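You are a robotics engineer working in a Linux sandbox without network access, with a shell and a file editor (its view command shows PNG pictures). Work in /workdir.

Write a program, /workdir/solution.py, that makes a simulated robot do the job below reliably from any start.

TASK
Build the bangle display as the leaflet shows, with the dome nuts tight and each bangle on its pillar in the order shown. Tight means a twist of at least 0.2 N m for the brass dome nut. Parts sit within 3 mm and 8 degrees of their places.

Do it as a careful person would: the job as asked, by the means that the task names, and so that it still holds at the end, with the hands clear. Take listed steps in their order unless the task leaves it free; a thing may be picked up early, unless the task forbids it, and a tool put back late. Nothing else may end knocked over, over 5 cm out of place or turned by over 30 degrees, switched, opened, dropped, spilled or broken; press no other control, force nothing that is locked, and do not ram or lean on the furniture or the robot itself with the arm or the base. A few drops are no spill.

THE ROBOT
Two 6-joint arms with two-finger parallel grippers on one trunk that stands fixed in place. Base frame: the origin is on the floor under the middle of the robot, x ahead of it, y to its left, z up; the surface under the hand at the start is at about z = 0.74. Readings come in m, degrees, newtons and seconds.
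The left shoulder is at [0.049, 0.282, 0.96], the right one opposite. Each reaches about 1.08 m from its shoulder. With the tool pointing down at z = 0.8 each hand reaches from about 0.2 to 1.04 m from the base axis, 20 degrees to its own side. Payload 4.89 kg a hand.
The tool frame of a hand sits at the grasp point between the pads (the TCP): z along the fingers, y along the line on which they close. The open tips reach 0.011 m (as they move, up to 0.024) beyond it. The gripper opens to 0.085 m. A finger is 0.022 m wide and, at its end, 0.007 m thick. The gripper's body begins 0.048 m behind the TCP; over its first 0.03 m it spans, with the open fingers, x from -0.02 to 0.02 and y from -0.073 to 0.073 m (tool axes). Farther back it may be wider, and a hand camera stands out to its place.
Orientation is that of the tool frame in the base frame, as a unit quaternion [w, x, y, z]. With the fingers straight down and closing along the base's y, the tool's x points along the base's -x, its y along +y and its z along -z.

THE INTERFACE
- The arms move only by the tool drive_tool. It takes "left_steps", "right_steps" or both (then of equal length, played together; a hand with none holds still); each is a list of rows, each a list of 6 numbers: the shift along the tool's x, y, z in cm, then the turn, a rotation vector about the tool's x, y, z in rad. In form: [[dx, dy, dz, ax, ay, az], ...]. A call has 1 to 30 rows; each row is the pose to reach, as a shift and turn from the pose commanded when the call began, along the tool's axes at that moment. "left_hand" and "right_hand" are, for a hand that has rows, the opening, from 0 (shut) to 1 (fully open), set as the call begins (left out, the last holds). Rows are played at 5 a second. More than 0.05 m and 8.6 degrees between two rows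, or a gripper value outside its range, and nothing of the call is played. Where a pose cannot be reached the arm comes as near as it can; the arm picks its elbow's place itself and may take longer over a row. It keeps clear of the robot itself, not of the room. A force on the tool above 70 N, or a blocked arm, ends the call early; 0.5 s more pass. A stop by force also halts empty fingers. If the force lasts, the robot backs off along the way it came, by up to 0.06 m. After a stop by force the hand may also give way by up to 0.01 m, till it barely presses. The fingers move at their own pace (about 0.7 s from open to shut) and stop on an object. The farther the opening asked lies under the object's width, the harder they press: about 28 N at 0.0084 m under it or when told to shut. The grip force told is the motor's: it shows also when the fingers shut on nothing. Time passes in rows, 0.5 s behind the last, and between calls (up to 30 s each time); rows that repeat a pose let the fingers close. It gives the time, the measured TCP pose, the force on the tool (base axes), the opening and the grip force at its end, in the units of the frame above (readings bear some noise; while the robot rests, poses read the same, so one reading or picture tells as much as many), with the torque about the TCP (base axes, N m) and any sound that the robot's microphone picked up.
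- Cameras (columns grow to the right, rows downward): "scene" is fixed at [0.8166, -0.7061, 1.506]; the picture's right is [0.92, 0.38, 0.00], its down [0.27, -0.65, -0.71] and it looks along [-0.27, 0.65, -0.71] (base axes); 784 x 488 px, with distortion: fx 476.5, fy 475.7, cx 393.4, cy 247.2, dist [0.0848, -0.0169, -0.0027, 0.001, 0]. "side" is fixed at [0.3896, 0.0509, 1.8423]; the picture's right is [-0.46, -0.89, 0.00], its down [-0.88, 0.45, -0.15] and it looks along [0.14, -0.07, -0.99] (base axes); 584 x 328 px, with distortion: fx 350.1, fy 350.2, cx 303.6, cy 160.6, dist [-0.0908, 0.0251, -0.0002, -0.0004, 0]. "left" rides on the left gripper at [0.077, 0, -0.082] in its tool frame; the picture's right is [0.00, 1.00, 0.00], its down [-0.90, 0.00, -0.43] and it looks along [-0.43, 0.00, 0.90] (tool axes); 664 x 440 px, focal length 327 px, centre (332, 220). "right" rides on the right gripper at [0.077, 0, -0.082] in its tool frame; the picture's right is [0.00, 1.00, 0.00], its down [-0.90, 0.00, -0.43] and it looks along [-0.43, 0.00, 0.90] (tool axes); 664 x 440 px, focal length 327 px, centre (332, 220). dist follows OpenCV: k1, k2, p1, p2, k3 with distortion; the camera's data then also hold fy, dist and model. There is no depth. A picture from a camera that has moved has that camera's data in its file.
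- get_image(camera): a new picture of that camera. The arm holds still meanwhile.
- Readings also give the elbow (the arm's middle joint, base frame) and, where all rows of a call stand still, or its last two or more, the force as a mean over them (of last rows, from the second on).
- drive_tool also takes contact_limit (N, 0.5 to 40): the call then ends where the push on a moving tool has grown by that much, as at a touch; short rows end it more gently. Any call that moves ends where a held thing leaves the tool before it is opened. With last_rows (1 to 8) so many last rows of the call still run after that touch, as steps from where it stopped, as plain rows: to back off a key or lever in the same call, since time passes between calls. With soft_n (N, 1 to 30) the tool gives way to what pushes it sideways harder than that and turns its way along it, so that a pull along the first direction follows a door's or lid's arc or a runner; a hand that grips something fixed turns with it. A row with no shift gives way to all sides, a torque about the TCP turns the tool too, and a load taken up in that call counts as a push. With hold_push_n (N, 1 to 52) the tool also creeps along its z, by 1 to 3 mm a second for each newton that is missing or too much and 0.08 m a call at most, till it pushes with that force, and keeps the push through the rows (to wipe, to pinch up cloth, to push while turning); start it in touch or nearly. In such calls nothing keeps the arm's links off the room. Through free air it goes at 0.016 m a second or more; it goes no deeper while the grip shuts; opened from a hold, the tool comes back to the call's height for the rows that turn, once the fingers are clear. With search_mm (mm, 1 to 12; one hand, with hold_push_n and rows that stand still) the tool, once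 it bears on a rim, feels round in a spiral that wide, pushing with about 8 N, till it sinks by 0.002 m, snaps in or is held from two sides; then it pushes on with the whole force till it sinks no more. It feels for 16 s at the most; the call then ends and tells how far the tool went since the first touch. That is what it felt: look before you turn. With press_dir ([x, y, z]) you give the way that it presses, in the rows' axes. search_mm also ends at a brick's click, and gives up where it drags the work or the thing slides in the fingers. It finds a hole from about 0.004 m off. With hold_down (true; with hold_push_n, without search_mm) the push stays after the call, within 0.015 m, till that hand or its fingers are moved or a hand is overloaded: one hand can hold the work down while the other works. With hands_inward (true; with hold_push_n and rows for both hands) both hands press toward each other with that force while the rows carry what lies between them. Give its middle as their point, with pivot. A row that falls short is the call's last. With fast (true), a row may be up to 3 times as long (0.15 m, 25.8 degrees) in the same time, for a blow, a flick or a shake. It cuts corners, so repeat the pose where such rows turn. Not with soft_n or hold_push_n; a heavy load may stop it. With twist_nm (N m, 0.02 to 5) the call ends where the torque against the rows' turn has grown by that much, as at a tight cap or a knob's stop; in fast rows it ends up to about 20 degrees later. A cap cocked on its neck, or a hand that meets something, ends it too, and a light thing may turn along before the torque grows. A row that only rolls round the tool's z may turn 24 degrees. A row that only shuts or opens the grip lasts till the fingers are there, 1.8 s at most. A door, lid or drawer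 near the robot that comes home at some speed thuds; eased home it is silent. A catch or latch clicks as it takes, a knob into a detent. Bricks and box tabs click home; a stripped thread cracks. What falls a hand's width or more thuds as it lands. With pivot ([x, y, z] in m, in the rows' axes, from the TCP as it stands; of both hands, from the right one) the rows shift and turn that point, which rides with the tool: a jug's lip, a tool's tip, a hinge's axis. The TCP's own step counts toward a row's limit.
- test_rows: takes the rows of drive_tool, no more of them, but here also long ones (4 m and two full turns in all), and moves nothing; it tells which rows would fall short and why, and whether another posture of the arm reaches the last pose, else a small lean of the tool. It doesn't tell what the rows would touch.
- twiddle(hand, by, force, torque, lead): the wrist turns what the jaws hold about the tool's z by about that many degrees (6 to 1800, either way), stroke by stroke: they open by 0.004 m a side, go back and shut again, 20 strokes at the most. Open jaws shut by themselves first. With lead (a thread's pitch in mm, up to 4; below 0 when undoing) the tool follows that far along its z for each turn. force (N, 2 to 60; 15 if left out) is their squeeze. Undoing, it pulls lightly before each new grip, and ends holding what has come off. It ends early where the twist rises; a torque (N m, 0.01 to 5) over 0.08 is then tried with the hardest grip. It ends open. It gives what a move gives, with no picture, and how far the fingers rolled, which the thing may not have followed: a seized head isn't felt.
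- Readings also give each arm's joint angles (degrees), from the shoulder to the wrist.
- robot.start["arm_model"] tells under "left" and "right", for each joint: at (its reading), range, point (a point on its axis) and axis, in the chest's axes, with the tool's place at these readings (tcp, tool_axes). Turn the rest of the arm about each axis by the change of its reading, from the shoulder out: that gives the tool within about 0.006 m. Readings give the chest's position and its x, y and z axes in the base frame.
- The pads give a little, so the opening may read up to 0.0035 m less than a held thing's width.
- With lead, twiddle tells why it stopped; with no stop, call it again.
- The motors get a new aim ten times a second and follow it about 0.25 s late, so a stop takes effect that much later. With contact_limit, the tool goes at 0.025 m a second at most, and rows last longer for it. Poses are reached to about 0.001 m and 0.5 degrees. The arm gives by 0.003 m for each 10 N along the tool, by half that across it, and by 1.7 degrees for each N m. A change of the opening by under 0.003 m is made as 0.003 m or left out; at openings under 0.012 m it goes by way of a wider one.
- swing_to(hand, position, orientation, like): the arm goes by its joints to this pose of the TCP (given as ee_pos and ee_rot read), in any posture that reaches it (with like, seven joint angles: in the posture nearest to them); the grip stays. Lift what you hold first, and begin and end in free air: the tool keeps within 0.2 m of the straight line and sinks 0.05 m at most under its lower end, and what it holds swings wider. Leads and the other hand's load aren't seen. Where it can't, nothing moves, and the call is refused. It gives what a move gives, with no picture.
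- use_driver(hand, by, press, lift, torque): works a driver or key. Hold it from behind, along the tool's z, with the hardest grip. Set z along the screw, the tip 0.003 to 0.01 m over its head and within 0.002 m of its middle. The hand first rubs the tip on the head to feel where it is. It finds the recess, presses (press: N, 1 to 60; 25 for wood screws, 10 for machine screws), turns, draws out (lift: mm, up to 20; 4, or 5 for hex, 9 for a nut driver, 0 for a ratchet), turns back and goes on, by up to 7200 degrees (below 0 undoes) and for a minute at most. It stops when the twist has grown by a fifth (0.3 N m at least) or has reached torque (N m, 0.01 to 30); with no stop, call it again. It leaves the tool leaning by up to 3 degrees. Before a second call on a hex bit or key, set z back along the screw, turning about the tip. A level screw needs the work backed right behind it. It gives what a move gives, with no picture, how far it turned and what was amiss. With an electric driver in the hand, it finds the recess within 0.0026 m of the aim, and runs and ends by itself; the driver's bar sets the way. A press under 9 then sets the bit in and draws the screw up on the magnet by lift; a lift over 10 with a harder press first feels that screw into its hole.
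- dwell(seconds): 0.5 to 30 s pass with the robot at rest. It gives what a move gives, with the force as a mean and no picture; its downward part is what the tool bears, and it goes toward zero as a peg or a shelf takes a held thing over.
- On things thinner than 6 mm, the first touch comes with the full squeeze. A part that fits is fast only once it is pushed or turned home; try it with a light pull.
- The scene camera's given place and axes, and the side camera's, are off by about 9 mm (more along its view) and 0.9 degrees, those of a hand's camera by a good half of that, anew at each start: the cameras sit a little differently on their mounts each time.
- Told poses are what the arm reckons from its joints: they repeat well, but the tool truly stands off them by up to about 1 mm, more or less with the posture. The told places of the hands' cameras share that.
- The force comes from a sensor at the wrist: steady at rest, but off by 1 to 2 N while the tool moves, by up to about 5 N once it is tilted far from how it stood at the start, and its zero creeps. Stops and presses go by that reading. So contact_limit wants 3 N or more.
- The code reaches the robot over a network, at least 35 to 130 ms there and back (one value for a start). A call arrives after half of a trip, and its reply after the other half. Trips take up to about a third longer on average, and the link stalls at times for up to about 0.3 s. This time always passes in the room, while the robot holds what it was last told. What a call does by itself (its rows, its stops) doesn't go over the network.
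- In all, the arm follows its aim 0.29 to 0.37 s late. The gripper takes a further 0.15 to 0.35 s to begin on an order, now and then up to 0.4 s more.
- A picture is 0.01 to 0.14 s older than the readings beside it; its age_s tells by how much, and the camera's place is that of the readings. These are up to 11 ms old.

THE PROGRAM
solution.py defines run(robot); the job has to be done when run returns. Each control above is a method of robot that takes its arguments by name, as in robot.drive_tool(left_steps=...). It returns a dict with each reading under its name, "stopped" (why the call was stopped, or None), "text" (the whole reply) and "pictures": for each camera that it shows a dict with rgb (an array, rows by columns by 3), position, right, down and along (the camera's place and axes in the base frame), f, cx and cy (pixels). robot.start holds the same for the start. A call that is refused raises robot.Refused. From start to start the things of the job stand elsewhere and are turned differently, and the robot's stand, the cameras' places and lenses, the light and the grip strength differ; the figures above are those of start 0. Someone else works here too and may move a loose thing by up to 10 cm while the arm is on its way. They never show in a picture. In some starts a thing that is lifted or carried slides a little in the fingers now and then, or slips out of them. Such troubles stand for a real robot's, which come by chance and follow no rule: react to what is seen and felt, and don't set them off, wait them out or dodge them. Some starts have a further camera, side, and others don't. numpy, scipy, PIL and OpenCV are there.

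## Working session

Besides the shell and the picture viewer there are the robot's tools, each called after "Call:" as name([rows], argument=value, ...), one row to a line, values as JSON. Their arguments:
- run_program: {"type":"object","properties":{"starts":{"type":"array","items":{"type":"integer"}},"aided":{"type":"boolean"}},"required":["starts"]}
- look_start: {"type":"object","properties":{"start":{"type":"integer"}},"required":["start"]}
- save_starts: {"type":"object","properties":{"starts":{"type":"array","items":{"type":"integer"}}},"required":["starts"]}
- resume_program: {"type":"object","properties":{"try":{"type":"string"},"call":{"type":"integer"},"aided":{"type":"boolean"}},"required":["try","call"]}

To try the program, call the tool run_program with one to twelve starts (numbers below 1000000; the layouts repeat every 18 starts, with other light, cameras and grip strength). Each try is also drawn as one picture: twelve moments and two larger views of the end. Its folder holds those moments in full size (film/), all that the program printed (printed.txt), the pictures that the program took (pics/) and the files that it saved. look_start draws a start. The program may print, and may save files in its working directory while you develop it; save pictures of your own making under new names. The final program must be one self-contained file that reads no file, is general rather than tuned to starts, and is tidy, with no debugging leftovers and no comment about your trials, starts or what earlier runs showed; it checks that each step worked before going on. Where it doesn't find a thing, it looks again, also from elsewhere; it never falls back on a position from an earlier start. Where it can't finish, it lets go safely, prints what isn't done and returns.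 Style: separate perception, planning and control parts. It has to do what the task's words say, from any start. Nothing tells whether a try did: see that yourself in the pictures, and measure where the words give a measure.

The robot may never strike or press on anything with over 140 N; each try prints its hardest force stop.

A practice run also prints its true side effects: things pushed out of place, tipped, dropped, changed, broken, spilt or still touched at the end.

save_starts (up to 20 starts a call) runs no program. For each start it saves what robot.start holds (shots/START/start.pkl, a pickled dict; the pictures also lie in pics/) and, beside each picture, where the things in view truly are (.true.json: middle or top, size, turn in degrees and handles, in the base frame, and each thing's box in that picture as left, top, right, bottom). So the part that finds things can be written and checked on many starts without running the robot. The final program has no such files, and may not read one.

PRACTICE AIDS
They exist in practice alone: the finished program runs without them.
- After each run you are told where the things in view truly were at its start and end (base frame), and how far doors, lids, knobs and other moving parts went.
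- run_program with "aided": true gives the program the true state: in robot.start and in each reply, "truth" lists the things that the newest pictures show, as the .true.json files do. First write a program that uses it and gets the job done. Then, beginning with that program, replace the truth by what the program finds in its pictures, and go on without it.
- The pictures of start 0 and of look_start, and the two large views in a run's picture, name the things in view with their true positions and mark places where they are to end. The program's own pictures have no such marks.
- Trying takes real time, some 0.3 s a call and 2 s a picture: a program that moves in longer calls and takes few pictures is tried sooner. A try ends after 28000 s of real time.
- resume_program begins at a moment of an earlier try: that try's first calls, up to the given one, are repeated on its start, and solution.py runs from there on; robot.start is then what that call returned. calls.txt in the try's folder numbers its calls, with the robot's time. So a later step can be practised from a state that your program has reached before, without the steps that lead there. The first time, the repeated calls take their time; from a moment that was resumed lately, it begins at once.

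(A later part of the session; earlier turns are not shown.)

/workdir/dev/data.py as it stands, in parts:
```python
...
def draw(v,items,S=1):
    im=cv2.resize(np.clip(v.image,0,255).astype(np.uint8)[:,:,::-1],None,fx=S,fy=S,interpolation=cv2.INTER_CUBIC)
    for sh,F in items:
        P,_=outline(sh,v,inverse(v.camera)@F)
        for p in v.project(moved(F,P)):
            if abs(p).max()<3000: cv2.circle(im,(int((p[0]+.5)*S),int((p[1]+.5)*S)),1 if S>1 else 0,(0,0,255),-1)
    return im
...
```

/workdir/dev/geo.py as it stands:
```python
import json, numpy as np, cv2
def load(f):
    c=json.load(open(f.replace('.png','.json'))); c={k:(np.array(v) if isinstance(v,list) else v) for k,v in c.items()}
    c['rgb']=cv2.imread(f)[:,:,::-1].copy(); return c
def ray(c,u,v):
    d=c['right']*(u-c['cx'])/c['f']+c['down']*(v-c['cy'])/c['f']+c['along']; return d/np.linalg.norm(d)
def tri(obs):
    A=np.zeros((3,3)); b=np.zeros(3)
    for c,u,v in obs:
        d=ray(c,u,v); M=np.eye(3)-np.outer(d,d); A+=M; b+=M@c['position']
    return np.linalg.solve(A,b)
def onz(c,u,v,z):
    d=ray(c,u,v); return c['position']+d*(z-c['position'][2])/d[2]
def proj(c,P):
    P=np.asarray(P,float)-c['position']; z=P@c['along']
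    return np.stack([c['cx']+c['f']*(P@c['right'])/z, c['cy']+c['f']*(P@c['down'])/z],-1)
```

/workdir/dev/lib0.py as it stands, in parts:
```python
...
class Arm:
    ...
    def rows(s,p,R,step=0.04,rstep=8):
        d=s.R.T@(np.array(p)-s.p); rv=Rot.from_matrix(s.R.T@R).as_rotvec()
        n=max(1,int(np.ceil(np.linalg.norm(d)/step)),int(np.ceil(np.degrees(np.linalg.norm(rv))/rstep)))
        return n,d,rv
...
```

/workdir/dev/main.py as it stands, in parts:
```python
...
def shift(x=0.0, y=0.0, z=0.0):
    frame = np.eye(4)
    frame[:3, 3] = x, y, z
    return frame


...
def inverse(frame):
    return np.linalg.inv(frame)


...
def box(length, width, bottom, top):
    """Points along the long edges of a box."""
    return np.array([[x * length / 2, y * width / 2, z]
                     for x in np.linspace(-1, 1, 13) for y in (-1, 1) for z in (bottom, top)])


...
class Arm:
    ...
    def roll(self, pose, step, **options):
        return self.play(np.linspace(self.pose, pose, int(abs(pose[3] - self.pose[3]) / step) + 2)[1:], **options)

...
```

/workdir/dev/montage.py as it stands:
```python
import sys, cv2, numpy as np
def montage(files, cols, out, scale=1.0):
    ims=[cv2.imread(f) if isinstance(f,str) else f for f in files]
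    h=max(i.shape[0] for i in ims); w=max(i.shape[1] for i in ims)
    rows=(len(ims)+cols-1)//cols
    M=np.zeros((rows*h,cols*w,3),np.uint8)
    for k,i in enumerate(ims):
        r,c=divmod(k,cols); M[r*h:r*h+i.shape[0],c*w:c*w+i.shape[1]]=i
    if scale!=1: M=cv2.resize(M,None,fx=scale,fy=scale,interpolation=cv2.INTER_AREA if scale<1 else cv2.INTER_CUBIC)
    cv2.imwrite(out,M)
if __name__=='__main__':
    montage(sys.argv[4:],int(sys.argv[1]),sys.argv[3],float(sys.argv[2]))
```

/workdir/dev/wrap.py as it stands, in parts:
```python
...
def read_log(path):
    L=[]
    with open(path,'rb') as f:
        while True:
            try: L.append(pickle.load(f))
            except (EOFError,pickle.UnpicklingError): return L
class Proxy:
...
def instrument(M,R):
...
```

```bash
cd /workdir && grep -v -e '!! None' -e 'as was asked' -e settle -e cand runs/014_start0/trace.txt | sed -n '40,175p' | cut -c1-130
```

```text
  89  196.3   fit pillar sup 0.92/133 d [ 0.45 -1.22 -0.    0.  ] [ 483.6 -192.8  740.     0. ]
  89  196.3 plan right [ 483.6 -192.8  779.1    0.     0.     0. ] [602.5  20.9 801.1  -3.4   0.    0. ] 6.2 clutter 25
  91  204.3   creep False [-0.4 -0.4  0. ] z 779.1 F [ 0.   0.1 -0.1]
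  92  204.3   fit pillar sup 0.71/249 d [-0.16  0.09 -0.    0.  ] [ 483.4 -192.7  740.     0. ]
  97  210.6   fingers 41.0 49.7 F [ 0.  -0.3 -0.2]
  99  214.7   inhand sup 0.84/177 [-0.17 -0.48 -1.64 -0.06 -1.43  0.01]
  99  214.7   fit base sup 0.83/409 d [ 0.99 -0.17 -0.    0.08] [618.2  19.  740.  -93.3]
 104  221.2   creep False [0.3 0.2 0.3] z 868.7 F [ 0.3  0.2 -0.3]
 105  225.3   creep False [ 0.1  0.3 -0. ] z 803.4 F [ 0.1  0.  -0.2]
 106  226.8   creep True [-0.3  0.3  4.8] z 801.2 F [0.2 0.6 0.2]
 107  228.1   fingers 66.0 66.5 F [0.3 0.4 0. ]
 109  229.8   fit pillar sup 0.88/133 d [-0.02 -0.42  1.33 -0.  ] [601.8  19.9 763.3 -93.3]
 109  229.8 seated True
 109  229.8 === mount pillar None [100. -16.  22.   0.]
 109  229.8 plan left [ 590.5 -232.3  779.1   -0.     0.     0. ] [596.4 -79.9 801.1  -3.3   0.    0. ] 6.2 clutter 
 112  242.3   fit pillar sup 0.93/130 d [ 1.64 -0.86  0.    0.  ] [ 593.2 -232.2  740.     0. ]
 112  242.3 plan right [ 593.2 -232.2  779.1    0.     0.     0. ] [596.4 -79.9 801.1  -3.3   0.    0. ] 6.2 clutter 0
 115  253.9   fit pillar sup 0.94/133 d [ 0.65 -0.9  -0.    0.  ] [ 590.8 -232.1  740.     0. ]
 115  253.9 plan right [ 590.8 -232.1  779.1    0.     0.     0. ] [596.4 -79.9 801.1  -3.3   0.    0. ] 6.2 clutter 0
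 117  261.8   creep False [-0.8 -0.5 -0.2] z 778.9 F [0.1 0.  0. ]
 118  261.8   fit pillar sup 0.75/241 d [-0.28 -0.33 -0.   -0.  ] [ 590.6 -232.4  740.     0. ]
 120  265.4   fingers 41.0 49.7 F [-0.3  0.   0.3]
 122  269.1   inhand sup 0.92/185 [-1.15 -0.51  0.29 -0.07  0.37  0.  ]
 122  269.1   fit base sup 0.92/312 d [ 0.25  0.44 -0.    0.03] [618.6  18.7 740.  -93.3]
 127  275.3   creep False [ 0.2  0.8 -0.4] z 869.9 F [ 0.5 -0.1 -0.4]
 128  279.4   creep False [0.2 0.3 0.3] z 805.6 F [ 0.4  0.4 -0.5]
 129  281.2   creep True [ 0.2 -0.1  2.9] z 801.2 F [ 1.   0.7 -0.5]
 130  282.5   fingers 66.0 66.7 F [0.1 0.3 0. ]
 132  284.2   fit pillar sup 0.82/134 d [ 0.21 -1.06  1.15  0.  ] [595.8 -80.4 763.1 -93.3]
 132  284.2 seated True
 132  284.2 === mount dome nut None [-100.  -16.   91.    0.]
 132  284.2 plan left [467.5  46.6 766.9 -60.    0.    0. ] [608.4 119.4 857.9 -55.8   0.    0. ] 5.2 clutter 
 135  294.8   fit dome nut sup 0.94/47 d [-0.61 -1.03 -0.    0.  ] [469.   45.8 740.    0. ]
 135  294.8 plan left [469.   45.8 766.9 -60.    0.    0. ] [608.4 119.4 857.9 -55.8   0.    0. ] 5.0 clutter 75
 137  301.9   creep False [-0.4  0.1  0.3] z 767.2 F [-0.3 -0.3 -0.2]
 138  301.9   fit dome nut sup 0.88/78 d [ 0.3  -0.82 -0.   -0.  ] [469.4  44.9 740.   -0. ]
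 142  306.9   fingers 18.6 28.1 F [ 0.3 -0.1  0. ]
 144  310.6   inhand sup 0.89/46 [-0.96  0.06  1.39 -0.01  0.06 -0.  ]
 144  310.6   fit base sup 0.97/221 d [ 1.79  2.14 -0.   -0.11] [620.7  16.8 740.  -93.4]
 149  316.9   creep False [ 0.2 -0.  -0.3] z 859.0 F [-0.4  0.  -1.4]
 150  318.2   creep True [ 0.2 -0.   2.7] z 859.0 F [-0.1 -0.4 -0.1]
 151  319.7   fingers 41.0 41.3 F [-0.5  0.   0. ]
 153  321.4   fit dome nut sup 0.81/47 d [-0.8  -0.08 -2.02  0.  ] [610.6 118.3 829.  -93.4]
 153  321.4 seated True
 153  321.4 === mount dome nut None [  0. -16.  91.   0.]
 153  321.4 plan right [511.2  -9.1 766.9   0.    0.    0. ] [604.7  17.7 857.9  -3.4   0.    0. ] 5.0 clutter 
 156  331.8   fit dome nut sup 0.94/48 d [-0.76  0.01 -0.    0.  ] [510.6  -8.9 740.    0. ]
 156  331.8 plan left [510.6  -8.9 766.9   0.    0.    0. ] [604.7  17.7 857.9  -3.4   0.    0. ] 5.0 clutter 0
 159  342.9   fit dome nut sup 0.96/47 d [ 0.64 -0.63 -0.    0.  ] [513.4  -9.3 740.    0. ]
 159  342.9 plan left [513.4  -9.3 766.9   0.    0.    0. ] [604.7  17.7 857.9  -3.4   0.    0. ] 5.0 clutter 0
 161  350.5   creep False [ 0.3 -0.4 -0.8] z 766.1 F [ 0.2 -0.3 -0.1]
 162  350.5   fit dome nut sup 0.87/79 d [ 0.83  0.3  -0.    0.  ] [514.3  -9.  740.    0. ]
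 166  355.2   fingers 18.6 27.1 F [-0.3 -0.2 -0.3]
 168  358.8   inhand sup 0.98/43 [-0.7   0.03  0.7  -0.   -0.05  0.  ]
 168  358.8   fit base sup 0.77/519 d [-2.26  0.37 -0.    0.1 ] [621.2  19.  740.  -93.3]
 173  365.0   creep False [ 0.7 -0.1 -0. ] z 858.6 F [ 0.  -0.5 -0.5]
 174  366.4   creep True [0.5 0.3 2.1] z 857.7 F [ 0.2 -0.7  0.1]
 175  367.7   fingers 41.0 40.3 F [-0.2 -0.4 -0.1]
 177  369.4   fit dome nut sup 0.74/47 d [-0.81 -0.33 -0.7  -0.  ] [604.9  20.8 830.3 -93.3]
 177  369.4 seated True
 177  369.4 === mount dome nut None [100. -16.  91.   0.]
 177  369.4 plan right [462.  -18.1 766.9  -0.    0.    0. ] [599.4 -79.9 857.9  -3.3   0.    0. ] 5.0 clutter 
 180  380.1   fit dome nut sup 0.96/49 d [-0.8  -0.75 -0.   -0.  ] [461.5 -18.6 740.   -0. ]
 180  380.1 plan right [461.5 -18.6 766.9  -0.    0.    0. ] [599.4 -79.9 857.9  -3.3   0.    0. ] 5.0 clutter 100
 182  387.8   creep False [-0.5 -0.2 -0.7] z 766.2 F [-0.1  0.4  0. ]
 183  387.8   fit dome nut sup 0.23/83 d [-2.22 -0.07  0.    0.  ] [459.2 -18.7 740.    0. ]
 184  389.6 plan left [461.5 -18.6 766.9  -0.    0.    0. ] [599.4 -79.9 857.9  -3.3   0.    0. ] 5.0 clutter 
 187  400.5 !! search dome nut [461.5 -18.6 740.   -0. ]
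 192  415.1   fit dome nut sup 0.98/53 d [-0.23  1.32 -0.   -0.  ] [469.4  74.9 740.   -0. ]
 192  415.1 found [469.4  74.9 740.   -0. ]
 192  415.1 plan left [469.4  74.9 766.9  -0.    0.    0. ] [599.4 -79.9 857.9  -3.3   0.    0. ] 5.0 clutter 
 195  425.2   fit dome nut sup 0.91/47 d [ 0.69  0.16 -0.    0.  ] [472.3  75.3 740.    0. ]
 195  425.2 plan left [472.3  75.3 766.9   0.    0.    0. ] [599.4 -79.9 857.9  -3.3   0.    0. ] 5.0 clutter 71
 197  432.9   creep False [ 0.1 -0.1 -0.6] z 766.3 F [-0.1 -0.4 -0.2]
 198  432.9   fit dome nut sup 0.94/79 d [ 0.6   0.14 -0.    0.  ] [472.9  75.4 740.    0. ]
 200  436.0   fingers 18.6 27.6 F [-0.1 -0.2  0. ]
 202  440.0   inhand sup 0.98/45 [-1.48  0.05  2.18  0.    0.08  0.  ]
 202  440.0   fit base sup 0.78/454 d [-0.69 -0.75  0.   -0.1 ] [620.4  19.7 740.  -93.4]
 207  444.3   inhand sup 0.98/45 [-0.07  0.    0.1   0.01  0.13  0.  ]
 207  444.3   fit base sup 0.76/447 d [-0.06 -0.39  0.    0.05] [620.1  19.8 740.  -93.4]
 212  450.6   creep True [0.5 0.2 5.2] z 865.4 F [ 1.1 -1.3 -0.1]
 214  452.1   inhand sup 1.00/45 [-0.07 -0.01  0.01  0.01  0.11 -0.  ]
 214  452.1   fit base sup 0.77/445 d [ 0.15  0.4   0.   -0.  ] [620.4  19.6 740.  -93.4]
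 219  458.5   creep True [-0.  -0.1  5. ] z 865.2 F [-0.1 -0.1  0.5]
 225  466.1   creep False [ 0.6 -0.4  0.7] z 860.9 F [ 0.1 -0.1 -1. ]
 226  467.5   creep True [ 0.4 -0.5  1.7] z 858.9 F [-0.3 -0.6  0.2]
 227  468.8   fingers 41.0 40.8 F [-0.2 -0.1  0.1]
 229  470.5   fit dome nut sup 0.91/47 d [ 0.15  0.43 -1.65  0.  ] [599.  -79.4 829.3 -93.4]
 229  470.5 seated True
 229  470.5 === tighten [-100.  -16.   91.    0.]
 232  486.9   creep True [0.1 0.3 7. ] z 786.8 F [0.1 0.1 0.6]
 233  489.2 steady right [ 646.5 -123.1  786.6  119.6    2.     9.7] [-4.7 -1.4 16.1]
 235  495.7   fit dome nut sup 0.88/60 d [-1.05 -2.28 -0.    0.  ] [608.2 121.6 831.  -93.4]
 236  498.8   creep False [-0.1  0.1  0.1] z 858.0 F [ 0.1 -0.3 -0.2]
 237  499.7   roll False [607.8 122.  858.  143.6   0.4   0.2] F [ 0.4 -0.4  0. ] Tz 0.0 Fo [-4.4, -1.2, 16.1]
 240  504.0   fingers 19.6 26.9 F [-2.1 -1.9  0. ]
 241  507.5   roll False [ 607.5  120.2  856.4 -176.2   -0.1   -0.1] F [-3.9 -4.4  0.1] Tz 0.02 Fo [-4.1, -0.6, 15.4]
 242  509.4   fingers 37.0 36.5 F [-0.2 -0.2  0.1]
 243  513.8   roll False [609.4 123.7 856.4 144.3  -0.    0.3] F [ 0.1 -0.1 -0.2] Tz 0.0 Fo [-4.3, -0.9, 16.0]
 248  519.9   fingers 19.6 28.1 F [-2.  -1.9 -0.2]
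 249  524.6   roll False [ 606.5  120.4  855.7 -176.4   -0.1   -0.1] F [-5.  -3.1 -0.2] Tz 0.04 Fo [-4.0, -0.3, 15.6]
 250  526.3   fingers 37.0 37.2 F [ 0.5  0.  -0.4]
 251  529.8   roll False [610.8 122.5 855.1 144.5   0.2   0.3] F [-0.2 -0.4 -0.1] Tz 0.0 Fo [-4.4, -0.4, 16.1]
 253  533.4   fingers 19.6 28.1 F [-2.3 -1.   1.7]
 254  537.0   roll False [ 609.5  120.6  855.1 -176.4    0.2   -0.1] F [ 3.9 -7.   1. ] Tz 0.03 Fo [-4.2, -0.2, 16.1]
 255  538.7   fingers 37.0 37.7 F [-0.3 -0.3  0.2]
 256  542.2   roll False [607.3 123.4 853.7 144.4  -0.2   0.1] F [0.  0.  0.2] Tz 0.01 Fo [-4.4, 0.0, 16.3]
 261  548.6   fingers 19.6 27.6 F [-1.9 -1.9  0. ]
 262  552.1   roll False [ 607.7  120.4  853.5 -176.2   -0.5   -0. ] F [-4.5 -3.2 -0.2] Tz 0.03 Fo [-3.9, -0.2, 15.8]
 263  553.9   fingers 37.0 37.2 F [ 0.  -0.1 -0.1]
 264  557.4   roll False [609.5 123.5 853.2 144.3   0.4   0.2] F [-0.1 -0.4 -0.5] Tz 0.0 Fo [-4.1, -0.4, 16.0]
 269  564.3   fingers 19.6 28.1 F [-3.3  1.8 -0.3]
 270  568.3   roll False [ 607.1  120.5  852.4 -176.2   -0.1   -0.1] F [-4.  -2.1 -0.1] Tz 0.03 Fo [-3.7, -0.3, 16.0]
 271  570.1   fingers 37.0 37.2 F [0.1 0.1 0. ]
 272  573.6   roll False [610.  122.3 852.9 143.9   0.1  -0. ] F [ 0.  -0.2  0. ] Tz 0.01 Fo [-4.0, -0.6, 16.0]
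 277  579.1   fingers 19.6 27.1 F [-2.8 -1.1  2. ]
 278  583.0   roll False [ 607.2  120.5  852.4 -176.1    0.    -0.1] F [-2.9 -3.7  4.7] Tz 0.02 Fo [-3.6, -0.3, 15.8]
 279  585.1   fingers 37.0 36.7 F [ 0.2 -0.2 -0.1]
 280  588.6   roll False [609.7 123.4 849.4 144.1   0.    0. ] F [0.3 0.  0.3] Tz 0.01 Fo [-4.1, 0.4, 15.9]
 285  594.3   fingers 19.6 27.6 F [-0.2 -0.2  0.3]
 286  597.9 !! stopped in row 13 (left hand): the torque grew by the amount asked; the commanded pose is now the measured one ["le
 286  597.9   roll True [ 609.2  121.4  850.7 -109.2    0.1    0.4] F [ 2.2  3.8 -0.1] Tz -0.03 Fo [-4.0, -0.5, 16.2]
 287  599.6   fingers 37.0 37.7 F [ 0.1 -0.5  0.1]
 288  601.7   roll False [608.1 120.3 850.6  44.2   0.   -0.1] F [-0.2  0.  -0.2] Tz 0.0 Fo [-4.1, -0.3, 16.2]
 293  607.1   rest F [ 0.3  0.1 -0.3] Tz 0.0
 294  608.6   fingers 0.0 27.1 F [ 2.6 -2.9 -0.1]
 295  609.9   roll False [608.9 121.3 851.2  39.9   0.1  -0.3] F [ 2.3 -3.1  1.3] Tz 0.02 Fo [-3.9, 0.3, 15.4]
 296  611.0   rest F [ 2.4 -3.2  1. ] Tz 0.01
 297  612.3   roll False [608.9 121.3 851.2  36.2   0.1  -0.3] F [ 2.  -3.   0.7] Tz 0.03 Fo [-3.8, 0.3, 16.0]
 298  613.4   rest F [ 2.1 -3.2  0.5] Tz 0.01
 299  614.7   roll False [609.  121.2 851.2  31.9   0.2  -0.3] F [ 2.1 -3.3  1. ] Tz 0.03 Fo [-3.9, 0.0, 15.8]
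 300  615.8   rest F [ 2.1 -3.1  0.9] Tz 0.03
 301  617.1   roll False [609.  121.1 851.2  28.5   0.2  -0.3] F [ 2.2 -3.6  1.1] Tz 0.17 Fo [-3.6, 0.1, 15.9]
 302  618.2   rest F [ 1.8 -3.2  0.4] Tz 0.13
 303  619.5   roll False [609.4 121.2 851.2  24.6  -0.   -0.5] F [ 3.3 -3.6 -0.3] Tz 0.22 Fo [-3.9, 0.0, 16.1]
 304  620.6   rest F [ 4.4 -2.2 -0.4] Tz 0.19
```

```bash
cd /workdir && grep -v -e '!! None' -e 'as was asked' -e settle -e cand runs/014_start0/trace.txt | sed -n '176,192p' | cut -c1-130; tail -12 runs/014_start0/trace.txt | cut -c1-150 | grep -v '!! None'; grep twist runs/014_start*/trace.txt; tail -6 runs/014_start3/trace.txt | cut -c1-400
cat > solution.py <<'E'
import sys; sys.path.insert(0,'/workdir/dev')
from main import *
import pickle
def run(robot):
    def M(r,s='left'):
        T=shift(*r[s+'_ee_pos']); T[:3,:3]=Rotation.from_quat(np.roll(r[s+'_ee_rot'],-1)).as_matrix(); return T
    C=[M(robot.start)]; out=[]
    def mv(tag,rows,**kw):
        r=robot.drive_tool(left_steps=[[*map(float,x),0,0,0] for x in rows],**kw); C[0]=C[0]@shift(*np.array(rows[-1])/100)
        e=M(r)@inverse(C[0]); out.append((tag,(M(r)[:3,3]-C[0][:3,3])*1000,np.degrees(Rotation.from_matrix(e[:3,:3]).as_rotvec()),r['left_joint angles']))
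    mv('go',[[0,-i*1.0,i*0.5] for i in range(1,11)])
    for i in range(8): mv('tiny',[[0.002*(-1)**i,0,0]])
    for i in range(8): mv('.3mm',[[0.03*(-1)**i,0,0]])
    for i in range(8): mv('.3mm same',[[0.03,0,0]])
    for i in range(8): mv('.3 hold',[[0.03*(-1)**i,0,0]]*6)
    for i in range(10): mv('down2',[[0,0,0.2]])
    for i in range(10): mv('down2c',[[0,0,0.2]],contact_limit=5)
    for i in range(6):
        mv('up',[[0,0,-0.5],[0,0,-1]]); mv('dn',[[0,0,0.2*k] for k in range(1,6)],contact_limit=5)
    open('out.txt','w').write('\n'.join(f'{t} {np.round(a,1)} {np.round(b,2)}' for t,a,b,j in out))
E
```

```text
 305  622.1   roll False [609.3 121.  851.3  20.7  -0.1  -0.4] F [ 1.4 -3.2  0.6] Tz 0.37 Fo [-3.5, 0.1, 16.0]
 306  623.2   rest F [ 1.3 -2.7  1.1] Tz 0.35
 307  624.8   fingers 37.0 37.7 F [-0.1  0.  -0.2]
 307  624.8 twist 0.35
 310  632.9 === tighten [  0. -16.  91.   0.]
 312  639.2   creep True [-0.4  0.1 10.4] z 787.4 F [ 0.  -0.7  1. ]
 313  641.5 steady right [ 646.2 -131.3  787.1  120.5    1.5   30.1] [-4.4 -0.6 15.4]
 315  647.6   fit dome nut sup 0.92/60 d [-1.57 -3.12 -0.   -0.  ] [601.4  22.3 831.  -93.4]
 316  650.5   creep False [ 1.  -0.5  0.3] z 858.2 F [ 0.2  0.1 -0.3]
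 317  651.4   roll False [601.2  23.  857.9 135.1  -0.1   0. ] F [ 0.1 -0.1  0. ] Tz 0.01 Fo [-4.5, -0.7, 15.2]
 322  657.6   fingers 19.6 28.1 F [-3.8  0.7 -0.1]
 323  661.5   roll False [ 600.5   20.8  857.2 -185.    -0.2   -0.1] F [-3.4 -4.   1. ] Tz 0.02 Fo [-4.6, -0.4, 16.3]
 324  663.2   fingers 37.0 37.2 F [ 0.3 -0.6 -0.3]
 325  666.7   roll False [603.6  23.7 856.5 135.8   0.1   0.3] F [ 0.3  0.3 -0.2] Tz 0.01 Fo [-4.3, -0.6, 15.2]
 330  672.8   fingers 19.6 28.1 F [-1.9 -1.5 -0.1]
 331  677.1   roll False [ 602.5   20.9  855.8 -185.4    0.1   -0.3] F [ 1.5 -7.6 -0.2] Tz 0.03 Fo [-4.4, -0.1, 15.3]
 332  678.9   fingers 37.0 37.7 F [0.3 0.  0. ]
 599 1114.8   settle [ 0.4 -0.2 -0.3  0.3  0.4  0.3]
 600 1116.9   fingers 59.0 67.2 F [-0.1 -0.1  0.1]
 602 1121.9   inhand sup 0.93/202 [ 0.37  0.15 -0.62 -0.21  0.11  0.  ]
 602 1121.9   clasp 0.0
 602 1121.9   fit base sup 0.35/453 d [-1.17 -0.3   0.    0.72] [620.2  20.8 740.  -92.7]
runs/014_start0/trace.txt: 307  624.8 twist 0.35
runs/014_start0/trace.txt: 387  775.8 twist 0.33999999999999997
runs/014_start0/trace.txt: 477  947.0 twist -0.03
runs/014_start0/trace.txt: 514  992.8 twist -0.13
runs/014_start0/trace.txt: 554 1043.6 twist -0.030000000000000002
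runs/014_start0/trace.txt: 584 1080.1 twist 0.37
runs/014_start3/trace.txt: 295  544.3 twist 0.11
runs/014_start3/trace.txt: 327  582.3 twist 0.33
runs/014_start7/trace.txt: 265  518.2 twist 0.13
runs/014_start7/trace.txt: 305  568.4 twist 0.21
runs/014_start7/trace.txt: 342  616.0 twist 0.13
runs/014_start7/trace.txt: 372  653.9 twist 0.33
runs/014_start7/trace.txt: 455  812.8 twist 0.31
runs/014_start7/trace.txt: 544  981.8 twist 0.32999999999999996
 327  582.3 !! None ["left joints allow a turn about the tool's z of=[200.0, -140.0]"]
 327  582.3   fingers 37.0 36.8 F [ 1.  -0.2 -0.2]
 327  582.3 twist 0.33
 328  584.0 !! None ["left joints allow a turn about the tool's z of=[200.0, -140.0]"]
 329  589.2 !! None ["left joints allow a turn about the tool's z of=[130.0, -210.0]"]
 330  590.7 !! None ["right joints allow a turn about the tool's z of=[300.0, -40.0]"]
```

Call:
run_program(starts=[0], aided=true)

```text
start 0: the program ran to its end; ended at 75 s after 65 calls; force stops 0; side effects: none; picture: runs/015_start0/film.png
truly, at the start (base frame, m): oak display base middle [0.62, 0.019, 0.789], turned -93.0 degrees; cream velvet pillar middle [0.485, -0.192, 0.771], turned -142.0 degrees; cream velvet pillar middle [0.592, -0.232, 0.771], turned -173.0 degrees; cream velvet pillar middle [0.826, -0.171, 0.771], turned -76.0 degrees; black display bangle middle [0.718, 0.373, 0.745], turned -136.0 degrees; tan display bangle middle [0.71, -0.265, 0.745], turned -170.0 degrees; red display bangle middle [0.426, 0.157, 0.745], turned -115.0 degrees; brown studded display bangle middle [0.529, -0.335, 0.745], turned -123.0 degrees; pink glitter display bangle middle [0.755, 0.26, 0.745], turned -108.0 degrees; silver glitter display bangle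 middle [0.578, 0.382, 0.745], turned 6.0 degrees; blue display bangle middle [0.576, 0.261, 0.745], turned -149.0 degrees; green display bangle middle [0.444, 0.397, 0.745], turned 158.0 degrees; purple display bangle middle [0.636, -0.37, 0.745], turned -75.0 degrees; black sign post middle [0.752, -0.109, 0.827], turned -108.0 degrees; black sign post middle [0.735, -0.16, 0.827], turned -108.0 degrees; header sign middle [0.777, 0.073, 0.765], turned 131.0 degrees
truly, at the end (base frame, m): oak display base middle [0.62, 0.019, 0.789], turned -93.0 degrees; cream velvet pillar middle [0.485, -0.192, 0.771], turned -142.0 degrees; cream velvet pillar middle [0.592, -0.232, 0.771], turned -173.0 degrees; cream velvet pillar middle [0.826, -0.171, 0.771], turned -76.0 degrees; black display bangle middle [0.718, 0.373, 0.745], turned -136.0 degrees; tan display bangle middle [0.71, -0.265, 0.745], turned -170.0 degrees; red display bangle middle [0.426, 0.157, 0.745], turned -115.0 degrees; brown studded display bangle middle [0.529, -0.335, 0.745], turned -123.0 degrees; pink glitter display bangle middle [0.755, 0.26, 0.745], turned -108.0 degrees; silver glitter display bangle middle [0.578, 0.382, 0.745], turned 6.0 degrees; blue display bangle middle [0.576, 0.261, 0.745], turned -149.0 degrees; green display bangle middle [0.444, 0.397, 0.745], turned 158.0 degrees; purple display bangle middle [0.636, -0.37, 0.745], turned -75.0 degrees; black sign post middle [0.752, -0.109, 0.827], turned -108.0 degrees; black sign post middle [0.735, -0.16, 0.827], turned -108.0 degrees; header sign middle [0.777, 0.073, 0.765], turned 131.0 degrees
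```

```bash
cd /workdir && cat runs/015_start0/out.txt | tr -s ' '
```

```text
go [-0.1 -0.1 -0.4] [ 0. -0. 0.]
tiny [-0.1 0.1 -0.3] [ 0. -0. 0.]
tiny [-0.1 0.1 -0.3] [ 0. -0. 0.]
tiny [-0.1 0.1 -0.4] [ 0. -0. 0.]
tiny [-0.1 0.1 -0.4] [ 0. -0. 0.]
tiny [-0.1 0.1 -0.4] [ 0. -0. 0.]
tiny [-0.1 0.1 -0.4] [ 0. -0. 0.]
tiny [-0.1 0.1 -0.4] [ 0. -0. 0.]
tiny [-0.1 0.1 -0.4] [ 0. -0. 0.]
.3mm [ 0.2 0.1 -0.4] [ 0. -0. 0.]
.3mm [-0.1 0.1 -0.4] [ 0. -0. 0.]
.3mm [ 0.2 0.1 -0.4] [ 0. -0. 0.]
.3mm [-0.1 0.1 -0.4] [ 0. -0. 0.]
.3mm [ 0.2 0.1 -0.4] [ 0. -0. 0.]
.3mm [-0.1 0.1 -0.4] [ 0. -0. 0.]
.3mm [ 0.2 0.1 -0.4] [ 0. -0. 0.]
.3mm [-0.1 0.1 -0.4] [ 0. -0. 0.]
.3mm same [ 0.2 0.1 -0.4] [ 0. -0. 0.]
.3mm same [ 0.5 0.1 -0.4] [ 0. -0. 0.]
.3mm same [-0.1 -0.2 -0.5] [ 0. -0. 0.]
.3mm same [ 0.2 -0.2 -0.4] [ 0. -0. 0.]
.3mm same [ 0.5 -0.2 -0.4] [ 0. -0. 0.]
.3mm same [ 0.8 -0.2 -0.4] [ 0. -0. 0.]
.3mm same [-0.5 0.4 -0.2] [ 0. -0. 0.]
.3mm same [-0.1 0.4 -0.2] [ 0. -0. 0.]
.3 hold [ 0.2 0.3 -0.2] [ 0. -0. 0.]
.3 hold [-0.1 0.3 -0.2] [ 0. -0. 0.]
.3 hold [ 0.2 0.3 -0.2] [ 0. -0. 0.]
.3 hold [-0.1 0.3 -0.2] [ 0. -0. 0.]
.3 hold [ 0.2 0.3 -0.2] [ 0. -0. 0.]
.3 hold [-0.1 0.3 -0.2] [ 0. -0. 0.]
.3 hold [ 0.2 0.3 -0.2] [ 0. -0. 0.]
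.3 hold [-0.1 0.3 -0.2] [ 0. -0. 0.]
down2 [-0.2 0.3 -0.4] [ 0. -0. 0.]
down2 [-0.2 0.5 -0.3] [ 0. -0. 0.]
down2 [-0.2 0.5 0. ] [ 0. -0. 0.]
down2 [-0.1 0.3 -0.2] [ 0. -0. 0.]
down2 [-0.1 0.4 -0.3] [ 0. -0. 0.]
down2 [-0. 0.3 -0.4] [ 0. -0. 0.]
down2 [-0.2 0.3 0.1] [ 0. -0. 0.]
down2 [-0.1 0.4 -0.2] [ 0. -0. 0.]
down2 [-0.1 0.4 -0.3] [ 0. -0. 0.]
down2 [-0.1 0.3 -0.2] [ 0. -0. 0.]
down2c [-0. 0.2 -0.3] [ 0. -0. 0.]
down2c [-0.3 0.4 -0.2] [ 0. -0. 0.]
down2c [-0.3 0.3 -0.1] [ 0. -0. 0.]
down2c [-0.2 0.4 0. ] [ 0. -0. 0.]
down2c [-0.5 0.2 -0.3] [ 0. -0. 0.]
down2c [-0.2 0.2 -0.4] [ 0. -0. 0.]
down2c [-0.1 0.3 -0.3] [ 0. -0. 0.]
down2c [-0.3 0.4 0. ] [ 0. -0. 0.]
down2c [-0.5 0.3 -0.4] [ 0. -0. 0.]
down2c [-0.6 0.5 -0.3] [ 0. -0. 0.]
up [-0.3 0.1 -0.1] [ 0. -0. 0.]
dn [-0.2 0.5 0.1] [ 0. -0. 0.]
up [ 0.1 0. -0.1] [ 0. -0. 0.]
dn [ 0.3 -0.1 0.2] [ 0. -0. 0.]
up [-0.1 -0.3 -0.2] [ 0. -0. 0.]
dn [-0.2 -0.3 0.3] [ 0. -0. 0.]
up [-0.4 0.4 -0.2] [ 0. -0. 0.]
dn [-0.2 0.6 0.2] [ 0. -0. 0.]
up [ 0. 0.5 -0.3] [ 0. -0. 0.]
dn [ 0. 0.4 -0.3] [ 0. -0. 0.]
up [ 0.3 0.4 -0.2] [ 0. -0. 0.]
dn [-0.4 0. 0.1] [ 0. -0. 0.]
```

```bash
cd /workdir && cat > dev/t.py <<'E'
from data import *
import wrap
L=wrap.read_log(f'runs/014_start0/log.pkl')
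for n in list(range(56,81))+list(range(93,98)):
    nm,kw,r=L[n]
    if nm!='drive_tool': continue
    row=np.array(kw['right_steps'][-1])
    print(n,len(kw['right_steps']),np.round(row[:3]*10,2),np.round(np.degrees(row[3:]),2),r['right_ee_pos'],r['right_ee_rot'],r['right_joint angles'])
print(L[63][2]['text'])
E
python3 dev/t.py | tr -s ' '
```

```text
56 4 [-0.85 -0.7 -0.28] [ 0.18 -0.37 -0. ] [0.8249, -0.169, 0.7791] [0.001, 0.866, -0.5, -0.001] [8.6, 54.9, 0.0, 62.9, 117.7, 89.9, -111.5]
57 1 [ 0.13 -0.6 -0.07] [ 0.16 0.04 -0. ] [0.8257, -0.1687, 0.7799] [-0.003, 0.866, -0.5, 0.001] [8.5, 54.7, 0.0, 63.2, 118.3, 89.8, -111.5]
58 1 [-0.01 0.25 0.73] [-0.36 0.07 -0. ] [0.8257, -0.1686, 0.7789] [0.0, 0.866, -0.5, -0.001] [8.6, 55.0, 0.0, 62.7, 117.5, 89.9, -111.4]
59 1 [ 0. -0. 0.] [-0. -0. 0.] [0.8257, -0.1686, 0.779] [0.0, 0.866, -0.5, -0.001] [8.6, 55.0, 0.0, 62.7, 117.5, 89.9, -111.5]
60 24 [-358.71 43.82 -102.5 ] [0.06 0.1 3.42] [0.6088, 0.1204, 0.881] [0.0, 0.849, -0.528, 0.0] [34.5, 43.7, 0.0, 67.8, 111.6, 90.0, -81.7]
62 4 [ 0.37 0.88 -5.04] [ 0.16 -0.29 0. ] [0.608, 0.12, 0.8862] [0.0, 0.849, -0.528, 0.0] [34.6, 43.3, 0.0, 67.7, 111.1, 90.0, -81.7]
63 1 [ 0.36 -0.02 0.16] [ 0.16 -0.29 0. ] [0.6084, 0.1191, 0.8862] [-0.002, 0.849, -0.528, -0.004] [34.3, 43.2, 0.0, 68.0, 111.3, 89.5, -81.9]
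64 1 [-0.62 -0.06 0.16] [ 0.2 0.22 -0. ] [0.6079, 0.1203, 0.8861] [-0.007, 0.849, -0.528, -0.001] [34.4, 43.0, 0.0, 68.5, 112.1, 89.6, -81.8]
65 1 [0.67 0.03 0.05] [-0.46 0.23 0. ] [0.6085, 0.1191, 0.8858] [0.0, 0.849, -0.528, 0.0] [34.5, 43.3, 0.0, 67.8, 111.2, 90.0, -81.8]
67 4 [-0.58 0.16 -0.36] [ 0.17 -0.38 0. ] [0.6084, 0.1201, 0.8865] [-0.003, 0.849, -0.528, -0.003] [34.4, 43.2, 0.0, 67.9, 111.2, 89.5, -81.9]
68 1 [0.36 0.51 0.34] [ 0.06 0.09 -0. ] [0.6086, 0.1192, 0.8866] [-0.003, 0.849, -0.528, -0.003] [34.3, 43.2, 0.0, 68.0, 111.3, 89.5, -81.9]
69 1 [-0.53 0.29 0.45] [ 0.06 0.09 -0. ] [0.6085, 0.1193, 0.8864] [-0.003, 0.849, -0.528, -0.003] [34.3, 43.2, 0.0, 68.0, 111.3, 89.5, -81.9]
70 1 [-0.4 0.25 0.25] [ 0.06 0.09 -0. ] [0.6071, 0.1199, 0.8858] [-0.004, 0.849, -0.528, 0.002] [34.6, 43.0, 0.0, 68.5, 112.0, 90.1, -81.7]
71 6 [ 0.76 -0.64 11.65] [-0.34 -0.33 0. ] [0.6083, 0.12, 0.8798] [-0.003, 0.849, -0.528, -0.003] [34.4, 43.6, 0.0, 68.3, 112.0, 89.5, -81.9]
72 4 [ 0.26 0.37 -6.36] [ 0.06 0.09 -0. ] [0.607, 0.1196, 0.8861] [-0.002, 0.849, -0.528, -0.004] [34.4, 43.1, 0.0, 68.2, 111.4, 89.5, -81.9]
74 4 [ 0.06 -1.19 -0.11] [ 0.23 0.12 -0. ] [0.6085, 0.1198, 0.8862] [-0.004, 0.849, -0.528, 0.002] [34.6, 43.1, 0.0, 68.3, 111.9, 90.1, -81.7]
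75 1 [-0.42 0.25 -0.01] [-0.33 -0.34 0. ] [0.6087, 0.1196, 0.8859] [-0.002, 0.849, -0.528, -0.004] [34.4, 43.3, 0.0, 67.9, 111.3, 89.5, -81.9]
76 1 [-0.69 0.34 -0.3 ] [ 0.23 0.12 -0. ] [0.6081, 0.1206, 0.887] [-0.003, 0.849, -0.528, -0.003] [34.4, 43.3, 0.0, 67.8, 111.2, 89.5, -81.8]
77 1 [0.48 0.24 0.79] [ 0.07 0.09 -0. ] [0.6078, 0.1204, 0.8866] [-0.006, 0.849, -0.528, -0.001] [34.5, 43.0, 0.0, 68.4, 112.0, 89.6, -81.8]
78 7 [ 0.52 -0. 12.39] [-0.34 0.07 0. ] [0.608, 0.12, 0.8737] [-0.003, 0.849, -0.528, -0.003] [34.4, 43.9, 0.0, 68.7, 112.7, 89.5, -81.9]
79 17 [ 0.51 0.01 64.49] [ 0.07 0.09 -0. ] [0.6082, 0.1199, 0.809] [-0.001, 0.849, -0.528, 0.0] [34.5, 48.0, 0.0, 71.5, 119.7, 89.9, -81.8]
80 4 [-0.19 0.03 6.79] [ 0.09 -0.33 -0. ] [0.6081, 0.12, 0.8049] [-0.004, 0.849, -0.528, -0.004] [34.4, 48.3, 0.0, 71.8, 120.2, 89.5, -81.9]
93 4 [-0.2 0.51 0.03] [-0.23 -0.23 0.11] [0.4828, -0.1924, 0.7795] [0.002, 0.004, 1.0, 0.0] [12.1, 21.5, 0.0, 127.0, 148.7, 90.1, 12.5]
94 1 [-0.6 -0.28 0.33] [-0. 0.23 -0.46] [0.4844, -0.1929, 0.7794] [0.002, -0.001, 1.0, 0.0] [12.0, 21.6, 0.0, 126.9, 148.6, 90.1, 11.9]
95 1 [1. 0.22 0.23] [-0. 0.23 0.11] [0.483, -0.1926, 0.7782] [-0.004, -0.001, 1.0, 0.002] [11.9, 21.7, 0.0, 126.7, 148.0, 89.7, 11.8]
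96 1 [-0.39 -0.08 -0.97] [ 0.23 -0.46 0.11] [0.4828, -0.1926, 0.7794] [0.002, -0.001, 1.0, 0.0] [12.1, 21.5, 0.0, 127.0, 148.7, 90.1, 12.0]
97 1 [ 0. -0. 0.] [ 0. -0. -0.] [0.4828, -0.1926, 0.7794] [0.002, -0.001, 1.0, 0.0] [12.1, 21.5, 0.0, 127.1, 148.7, 90.0, 12.0]
time: 147.0
left_ee_pos: [0.422, 0.581, 1.0825]
left_ee_rot: [-0.002, 0.002, 1.0, 0.0]
left_ft_force: [-0.3, -0.2, -0.3]
left_ft_torque: [0.03, -0.04, -0.01]
left_opening: 0.0
left_grip_force: 22.9
left_joint angles: [-43.6, -15.8, 0.0, 112.3, 96.2, 90.2, -43.8]
left_elbow: [-0.019, 0.3349, 1.369]
right_ee_pos: [0.6084, 0.1191, 0.8862]
right_ee_rot: [-0.002, 0.849, -0.528, -0.004]
right_ft_force: [-0.1, 0.2, -0.9]
right_ft_torque: [-0.03, -0.01, 0.0]
right_opening: 0.0485
right_grip_force: 21.7
right_joint angles: [34.3, 43.2, 0.0, 68.0, 111.3, 89.5, -81.9]
right_elbow: [0.2958, -0.2501, 1.2699]
right joints allow a turn about the tool's z of: [250.0, -90.0]
chest position: [0.0, -0.0, 0.9602]
chest axes: [[1.0, 0.0, 0.0], [0.0, 1.0, 0.0], [0.0, 0.0, 1.0]]
```

```bash
cd /workdir && cat > dev/t.py <<'E'
from data import *
import wrap
L=wrap.read_log(f'runs/014_start0/log.pkl')
for n in list(range(236,256))+list(range(453,479)):
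    nm,kw,r=L[n]
    if nm!='drive_tool': continue
    s='left' if 'left_steps' in kw else 'right'
    row=np.array(kw[s+'_steps'][-1])
    print(n,len(kw[s+'_steps']),np.round(row[:3]*10,1),np.round(np.degrees(row[3:]),1),np.array(r[s+'_ee_pos'])*1000,r[s+'_ft_force'],r[s+'_ft_torque'],r[s+'_opening'],(r['stopped'] or '')[:12])
print(L[327][0]); L=wrap.read_log(f'runs/014_start3/log.pkl'); print(L[330][1],L[330][2]['text'][-700:],L[329][2]['right_ee_pos'])
E
python3 dev/t.py | tr -s ' '; grep -e 'roll True' -e twist -e '=== t' runs/014_start0/trace.txt | cut -c1-130 | tail -12
```

```text
236 11 [-1.2 0.1 40.3] [ 0.1 0.1 -0.2] [608.1 121.7 858.3] [0.1, -0.3, -0.2] [0.06, -0.01, 0.01] 0.0408 
237 1 [0.1 0. 0.1] [0.1 0.1 0.3] [607.8 122. 858.3] [0.4, -0.4, 0.0] [0.06, 0.04, 0.0] 0.0408 
238 4 [0.5 0.1 0.1] [-0.4 -0.2 -0.2] [608.6 121.4 858.1] [0.2, -0.4, -0.2] [0.06, 0.02, 0.0] 0.0408 
239 1 [-0.5 0.1 -0.1] [0.1 0.1 0.3] [608.3 121.4 858.4] [-0.1, 0.0, -0.3] [0.01, -0.02, 0.0] 0.0408 
240 1 [0. 0. 0.] [-0. 0. 0.] [607.9 121.2 857.9] [-2.1, -1.9, 0.0] [0.02, -0.01, 0.01] 0.0269 
241 14 [-0. -0.5 0.8] [ 0.3 0.1 -40.3] [607.5 120.2 856.7] [-3.9, -4.4, 0.1] [-0.01, -0.01, 0.02] 0.0271 
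242 1 [-0. 0. 0.] [0. 0. 0.] [607.1 120.2 857. ] [-0.2, -0.2, 0.1] [0.03, -0.05, 0.0] 0.0365 
243 14 [ 1.2 -1.3 -0.1] [ 0.1 -0. 39.7] [609.4 123.7 856.7] [0.1, -0.1, -0.2] [0.01, 0.0, 0.0] 0.0365 
244 4 [ 0.2 2.4 -0.4] [-0.2 0.2 0.4] [608.6 121.3 857. ] [0.4, 0.2, 0.0] [-0.02, 0.05, -0.01] 0.0365 
245 1 [-0.5 0. -0.1] [ 0. -0.3 -0.1] [608.1 121.2 856.8] [0.3, 0.2, 0.0] [-0.02, 0.04, 0.01] 0.0365 
246 1 [-0.2 -0.4 -0.3] [-0.3 0.2 -0.2] [608.4 121.6 857.4] [0.1, 0.3, -0.4] [-0.04, 0.0, 0.0] 0.0365 
247 1 [-0.2 0.1 0.3] [-0.3 0.2 0.4] [607.6 122.1 856.8] [0.0, -0.3, -0.2] [0.05, -0.01, -0.01] 0.0365 
248 1 [0. 0. 0.] [ 0. -0. -0.] [607.1 121.9 857.1] [-2.0, -1.9, -0.2] [0.04, 0.0, 0.0] 0.0281 
249 14 [ 1. -0.4 1.1] [ 0.7 0. -40.2] [606.5 120.4 856. ] [-5.0, -3.1, -0.2] [-0.03, 0.22, 0.04] 0.0281 
250 1 [-0. 0. -0.] [-0. 0. 0.] [606.1 120.4 856.3] [0.5, 0.0, -0.4] [0.0, 0.05, 0.01] 0.0372 
251 14 [ 2.1 -1.1 0.3] [ 0. 0.1 39.5] [610.8 122.5 855.4] [-0.2, -0.4, -0.1] [0.05, -0.04, 0.0] 0.0372 
252 4 [-1.6 2.3 -0.6] [-0.4 -0. 0.6] [608.3 121.8 855.9] [0.1, 0.1, -0.5] [0.0, 0.02, 0.0] 0.0372 
253 1 [-0. 0. 0.] [0. 0. 0.] [608. 121.4 856.3] [-2.3, -1.0, 1.7] [-0.05, 0.06, 0.01] 0.0281 
254 14 [ 0. -0.3 1.4] [ 0.1 -0.1 -40.1] [609.5 120.6 855.4] [3.9, -7.0, 1.0] [0.1, 0.04, 0.03] 0.0271 
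255 1 [0. 0. 0.] [ 0. -0. 0.] [609.2 120.6 855.6] [-0.3, -0.3, 0.2] [0.06, -0.05, 0.01] 0.0377 
453 3 [-0. 0. 0.] [-0. -0. 4.] [595.3 -77.3 851.4] [2.4, 0.1, -0.5] [0.0, -0.06, 0.19] 0.0281 
455 3 [ 0. -0. 0.] [ 0. -0. 4.] [595.2 -77.4 851.4] [2.2, -0.4, -0.1] [0.04, 0.08, 0.17] 0.0281 
457 3 [0. 0. 0.] [-0. -0. 4.] [595.1 -77.5 851.4] [2.1, -0.4, -0.5] [0.06, -0.15, 0.1] 0.0276 
459 3 [0. 0. 0.] [ 0. -0. 4.] [595. -77.8 851.4] [2.5, 0.1, -0.2] [-0.07, -0.04, 0.03] 0.0276 
461 3 [-0. 0. 0.] [ 0. -0. 4.] [595. -77.8 851.4] [1.5, -0.2, 1.8] [0.0, 0.01, 0.22] 0.0271 
463 3 [0. 0. 0.] [-0. 0. 4.] [594.9 -77.8 851.4] [-1.5, -1.4, 0.1] [-0.03, 0.04, 0.41] 0.0271 
465 3 [0. 0. 0.] [-0. -0. 4.] [594.9 -77.8 851.4] [1.4, -0.5, -0.1] [0.0, 0.0, 0.4] 0.0276 
467 3 [0. 0. 0.] [-0. 0. 4.] [595. -77.6 851.4] [1.5, -1.0, 0.3] [0.08, 0.08, 0.28] 0.0276 
469 3 [0. 0. 0.] [0. 0. 4.] [594.7 -77.8 851.4] [-1.6, -1.7, 0.0] [-0.01, 0.05, 0.23] 0.0281 
471 3 [ 0. -0. 0.] [-0. -0. 4.] [595. -77.6 851.4] [1.1, -0.5, -0.1] [0.02, 0.03, 0.18] 0.0281 
473 3 [-0. 0. 0.] [ 0. -0. 4.] [594.9 -77.6 851.4] [2.1, 0.4, 0.2] [-0.02, -0.02, 0.11] 0.0276 
475 3 [0. 0. 0.] [-0. 0. 4.] [595. -77.5 851.4] [-1.2, -0.5, 2.2] [-0.06, 0.03, 0.02] 0.0276 
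477 1 [-0. 0. 0.] [-0. -0. 0.] [595.1 -77.2 851. ] [0.2, 0.1, 0.1] [-0.02, 0.0, 0.0] 0.0367 
478 7 [ 0.2 -0.2 0. ] [ -0.2 -0.2 -148.1] [594.4 -77.7 851. ] [0.2, 0.0, -0.1] [-0.01, 0.01, -0.01] 0.0367 
drive_tool
{'right_steps': [[-0.12744165531478613, 0.027892630176612476, -0.7385666020559345, -2.3621612323769856e-17, -9.009456613547747e-18, -6.281483398976043e-16], [-0.3823249659443473, 0.08367789052983188, -2.2156998061678257, -2.3621612323769856e-17, -9.009456613547747e-18, -6.281483398976043e-16], [-0.5097666212591334, 0.11157052070644435, -2.95426640822376, -2.3621612323769856e-17, -9.009456613547747e-18, -6.281483398976043e-16], [-0.5097666212591334, 0.11157052070644435, -2.95426640822376, -2.3621612323769856e-17, -9.009456613547747e-18, -6.281483398976043e-16]]} 0.002, -0.001, 1.0, 0.0]
left_ft_force: [0.4, -0.1, 1.0]
left_ft_torque: [-0.01, 0.06, 0.0]
left_opening: 0.0368
left_grip_force: 0.0
left_joint angles: [-43.7, -16.0, 0.0, 112.7, 96.6, 90.1, -43.5]
left_elbow: [-0.0199, 0.3338, 1.3691]
right_ee_pos: [0.752, -0.2194, 0.8094]
right_ee_rot: [-0.016, 0.922, -0.378, -0.088]
right_ft_force: [0.3, 0.0, -0.6]
right_ft_torque: [0.02, 0.03, -0.01]
right_opening: 0.0
right_grip_force: 14.1
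right_joint angles: [3.4, 45.0, 0.0, 75.3, 112.0, 84.1, -132.5]
right_elbow: [0.36, -0.3951, 1.26]
right joints allow a turn about the tool's z of: [300.0, -40.0]
chest position: [-0.0001, 0.0001, 0.96]
chest axes: [[1.0, 0.0, 0.0], [0.0, 1.0, 0.0], [0.0, 0.0, 1.0]] [0.7531, -0.219, 0.7875]
 310  632.9 === tighten [  0. -16.  91.   0.]
 368  751.6   roll True [ 603.6   22.5  850.7 -130.1    0.4    0. ] F [ 1.  -1.3 -0.4] Tz -0.16 Fo [-3.8, -0.5, 15.1]
 387  775.8 twist 0.33999999999999997
 390  784.3 === tighten [100. -16.  91.   0.]
 447  909.5   roll True [595.4 -77.6 850.8 -58.6   0.2  -0.1] F [3.6 0.4 0. ] Tz -0.26 Fo [-5.4, 1.4, 17.1]
 477  947.0 twist -0.03
 481  952.8   roll True [594.5 -77.3 851.5 174.5   0.3  -0.1] F [0.6 0.2 0. ] Tz 0.01 Fo [-5.3, 1.5, 17.4]
 514  992.8 twist -0.13
 521 1001.4   roll True [594.7 -77.4 851.3 174.2   0.    0. ] F [-0.4  0.3 -0.4] Tz -0.04 Fo [-5.2, 0.8, 16.8]
 554 1043.6 twist -0.030000000000000002
 561 1052.3   roll True [595.  -77.6 850.8 173.1   0.1  -0. ] F [ 0.2 -0.1 -0.3] Tz -0.04 Fo [-4.3, 0.2, 16.4]
 584 1080.1 twist 0.37
```

```bash
cd /workdir && cat >> dev/data.py <<'E'
import wrap,io,main as MAIN
def spy(run,names,upto=None,trace=None):
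    """Replays a try and collects (call, name, args, result) of the named functions."""
    import importlib; M=importlib.reload(MAIN); got=[]; box={}
    for nm in names:
        obj,at=(M,nm) if '.' not in nm else (getattr(M,nm.split('.')[0]),nm.split('.')[1])
        def g(*a,_f=getattr(obj,at),_n=nm,**k):
            r=_f(*a,**k); got.append((box['R'].n,_n,a,r)); return r
        setattr(obj,at,g)
    R=box['R']=wrap.Proxy(None,wrap.read_log(f'/workdir/runs/{run}/log.pkl'),upto,None,trace or io.StringIO()); wrap.instrument(M,R)
    try: M.run(R)
    except wrap.Done: pass
    return got,M,R
def drawm(v,items,S=1):
    im=draw(v,items,S); m=cv2.resize(v.free,None,fx=S,fy=S,interpolation=cv2.INTER_NEAREST)==0; im[m]=im[m]*0.6+np.array([40,40,0]); return im
E
cat > dev/t.py <<'E'
from data import *
ims=[]
for run in ('014_start0','014_start7'):
    got,M,R=spy(run,['refine_standing'])
    n,_,a,f=got[-1]; print(n,f.support); ims.append(drawm(a[1][0],[(a[0],f.frame)],1.5))
cv2.imwrite('v/a.png',np.hstack(ims))
E
python3 dev/t.py
```

```text
Not done: the base is not in its place
602 0.35320088300220753
Not done: the base is not in its place
556 0.3511777301927195
```

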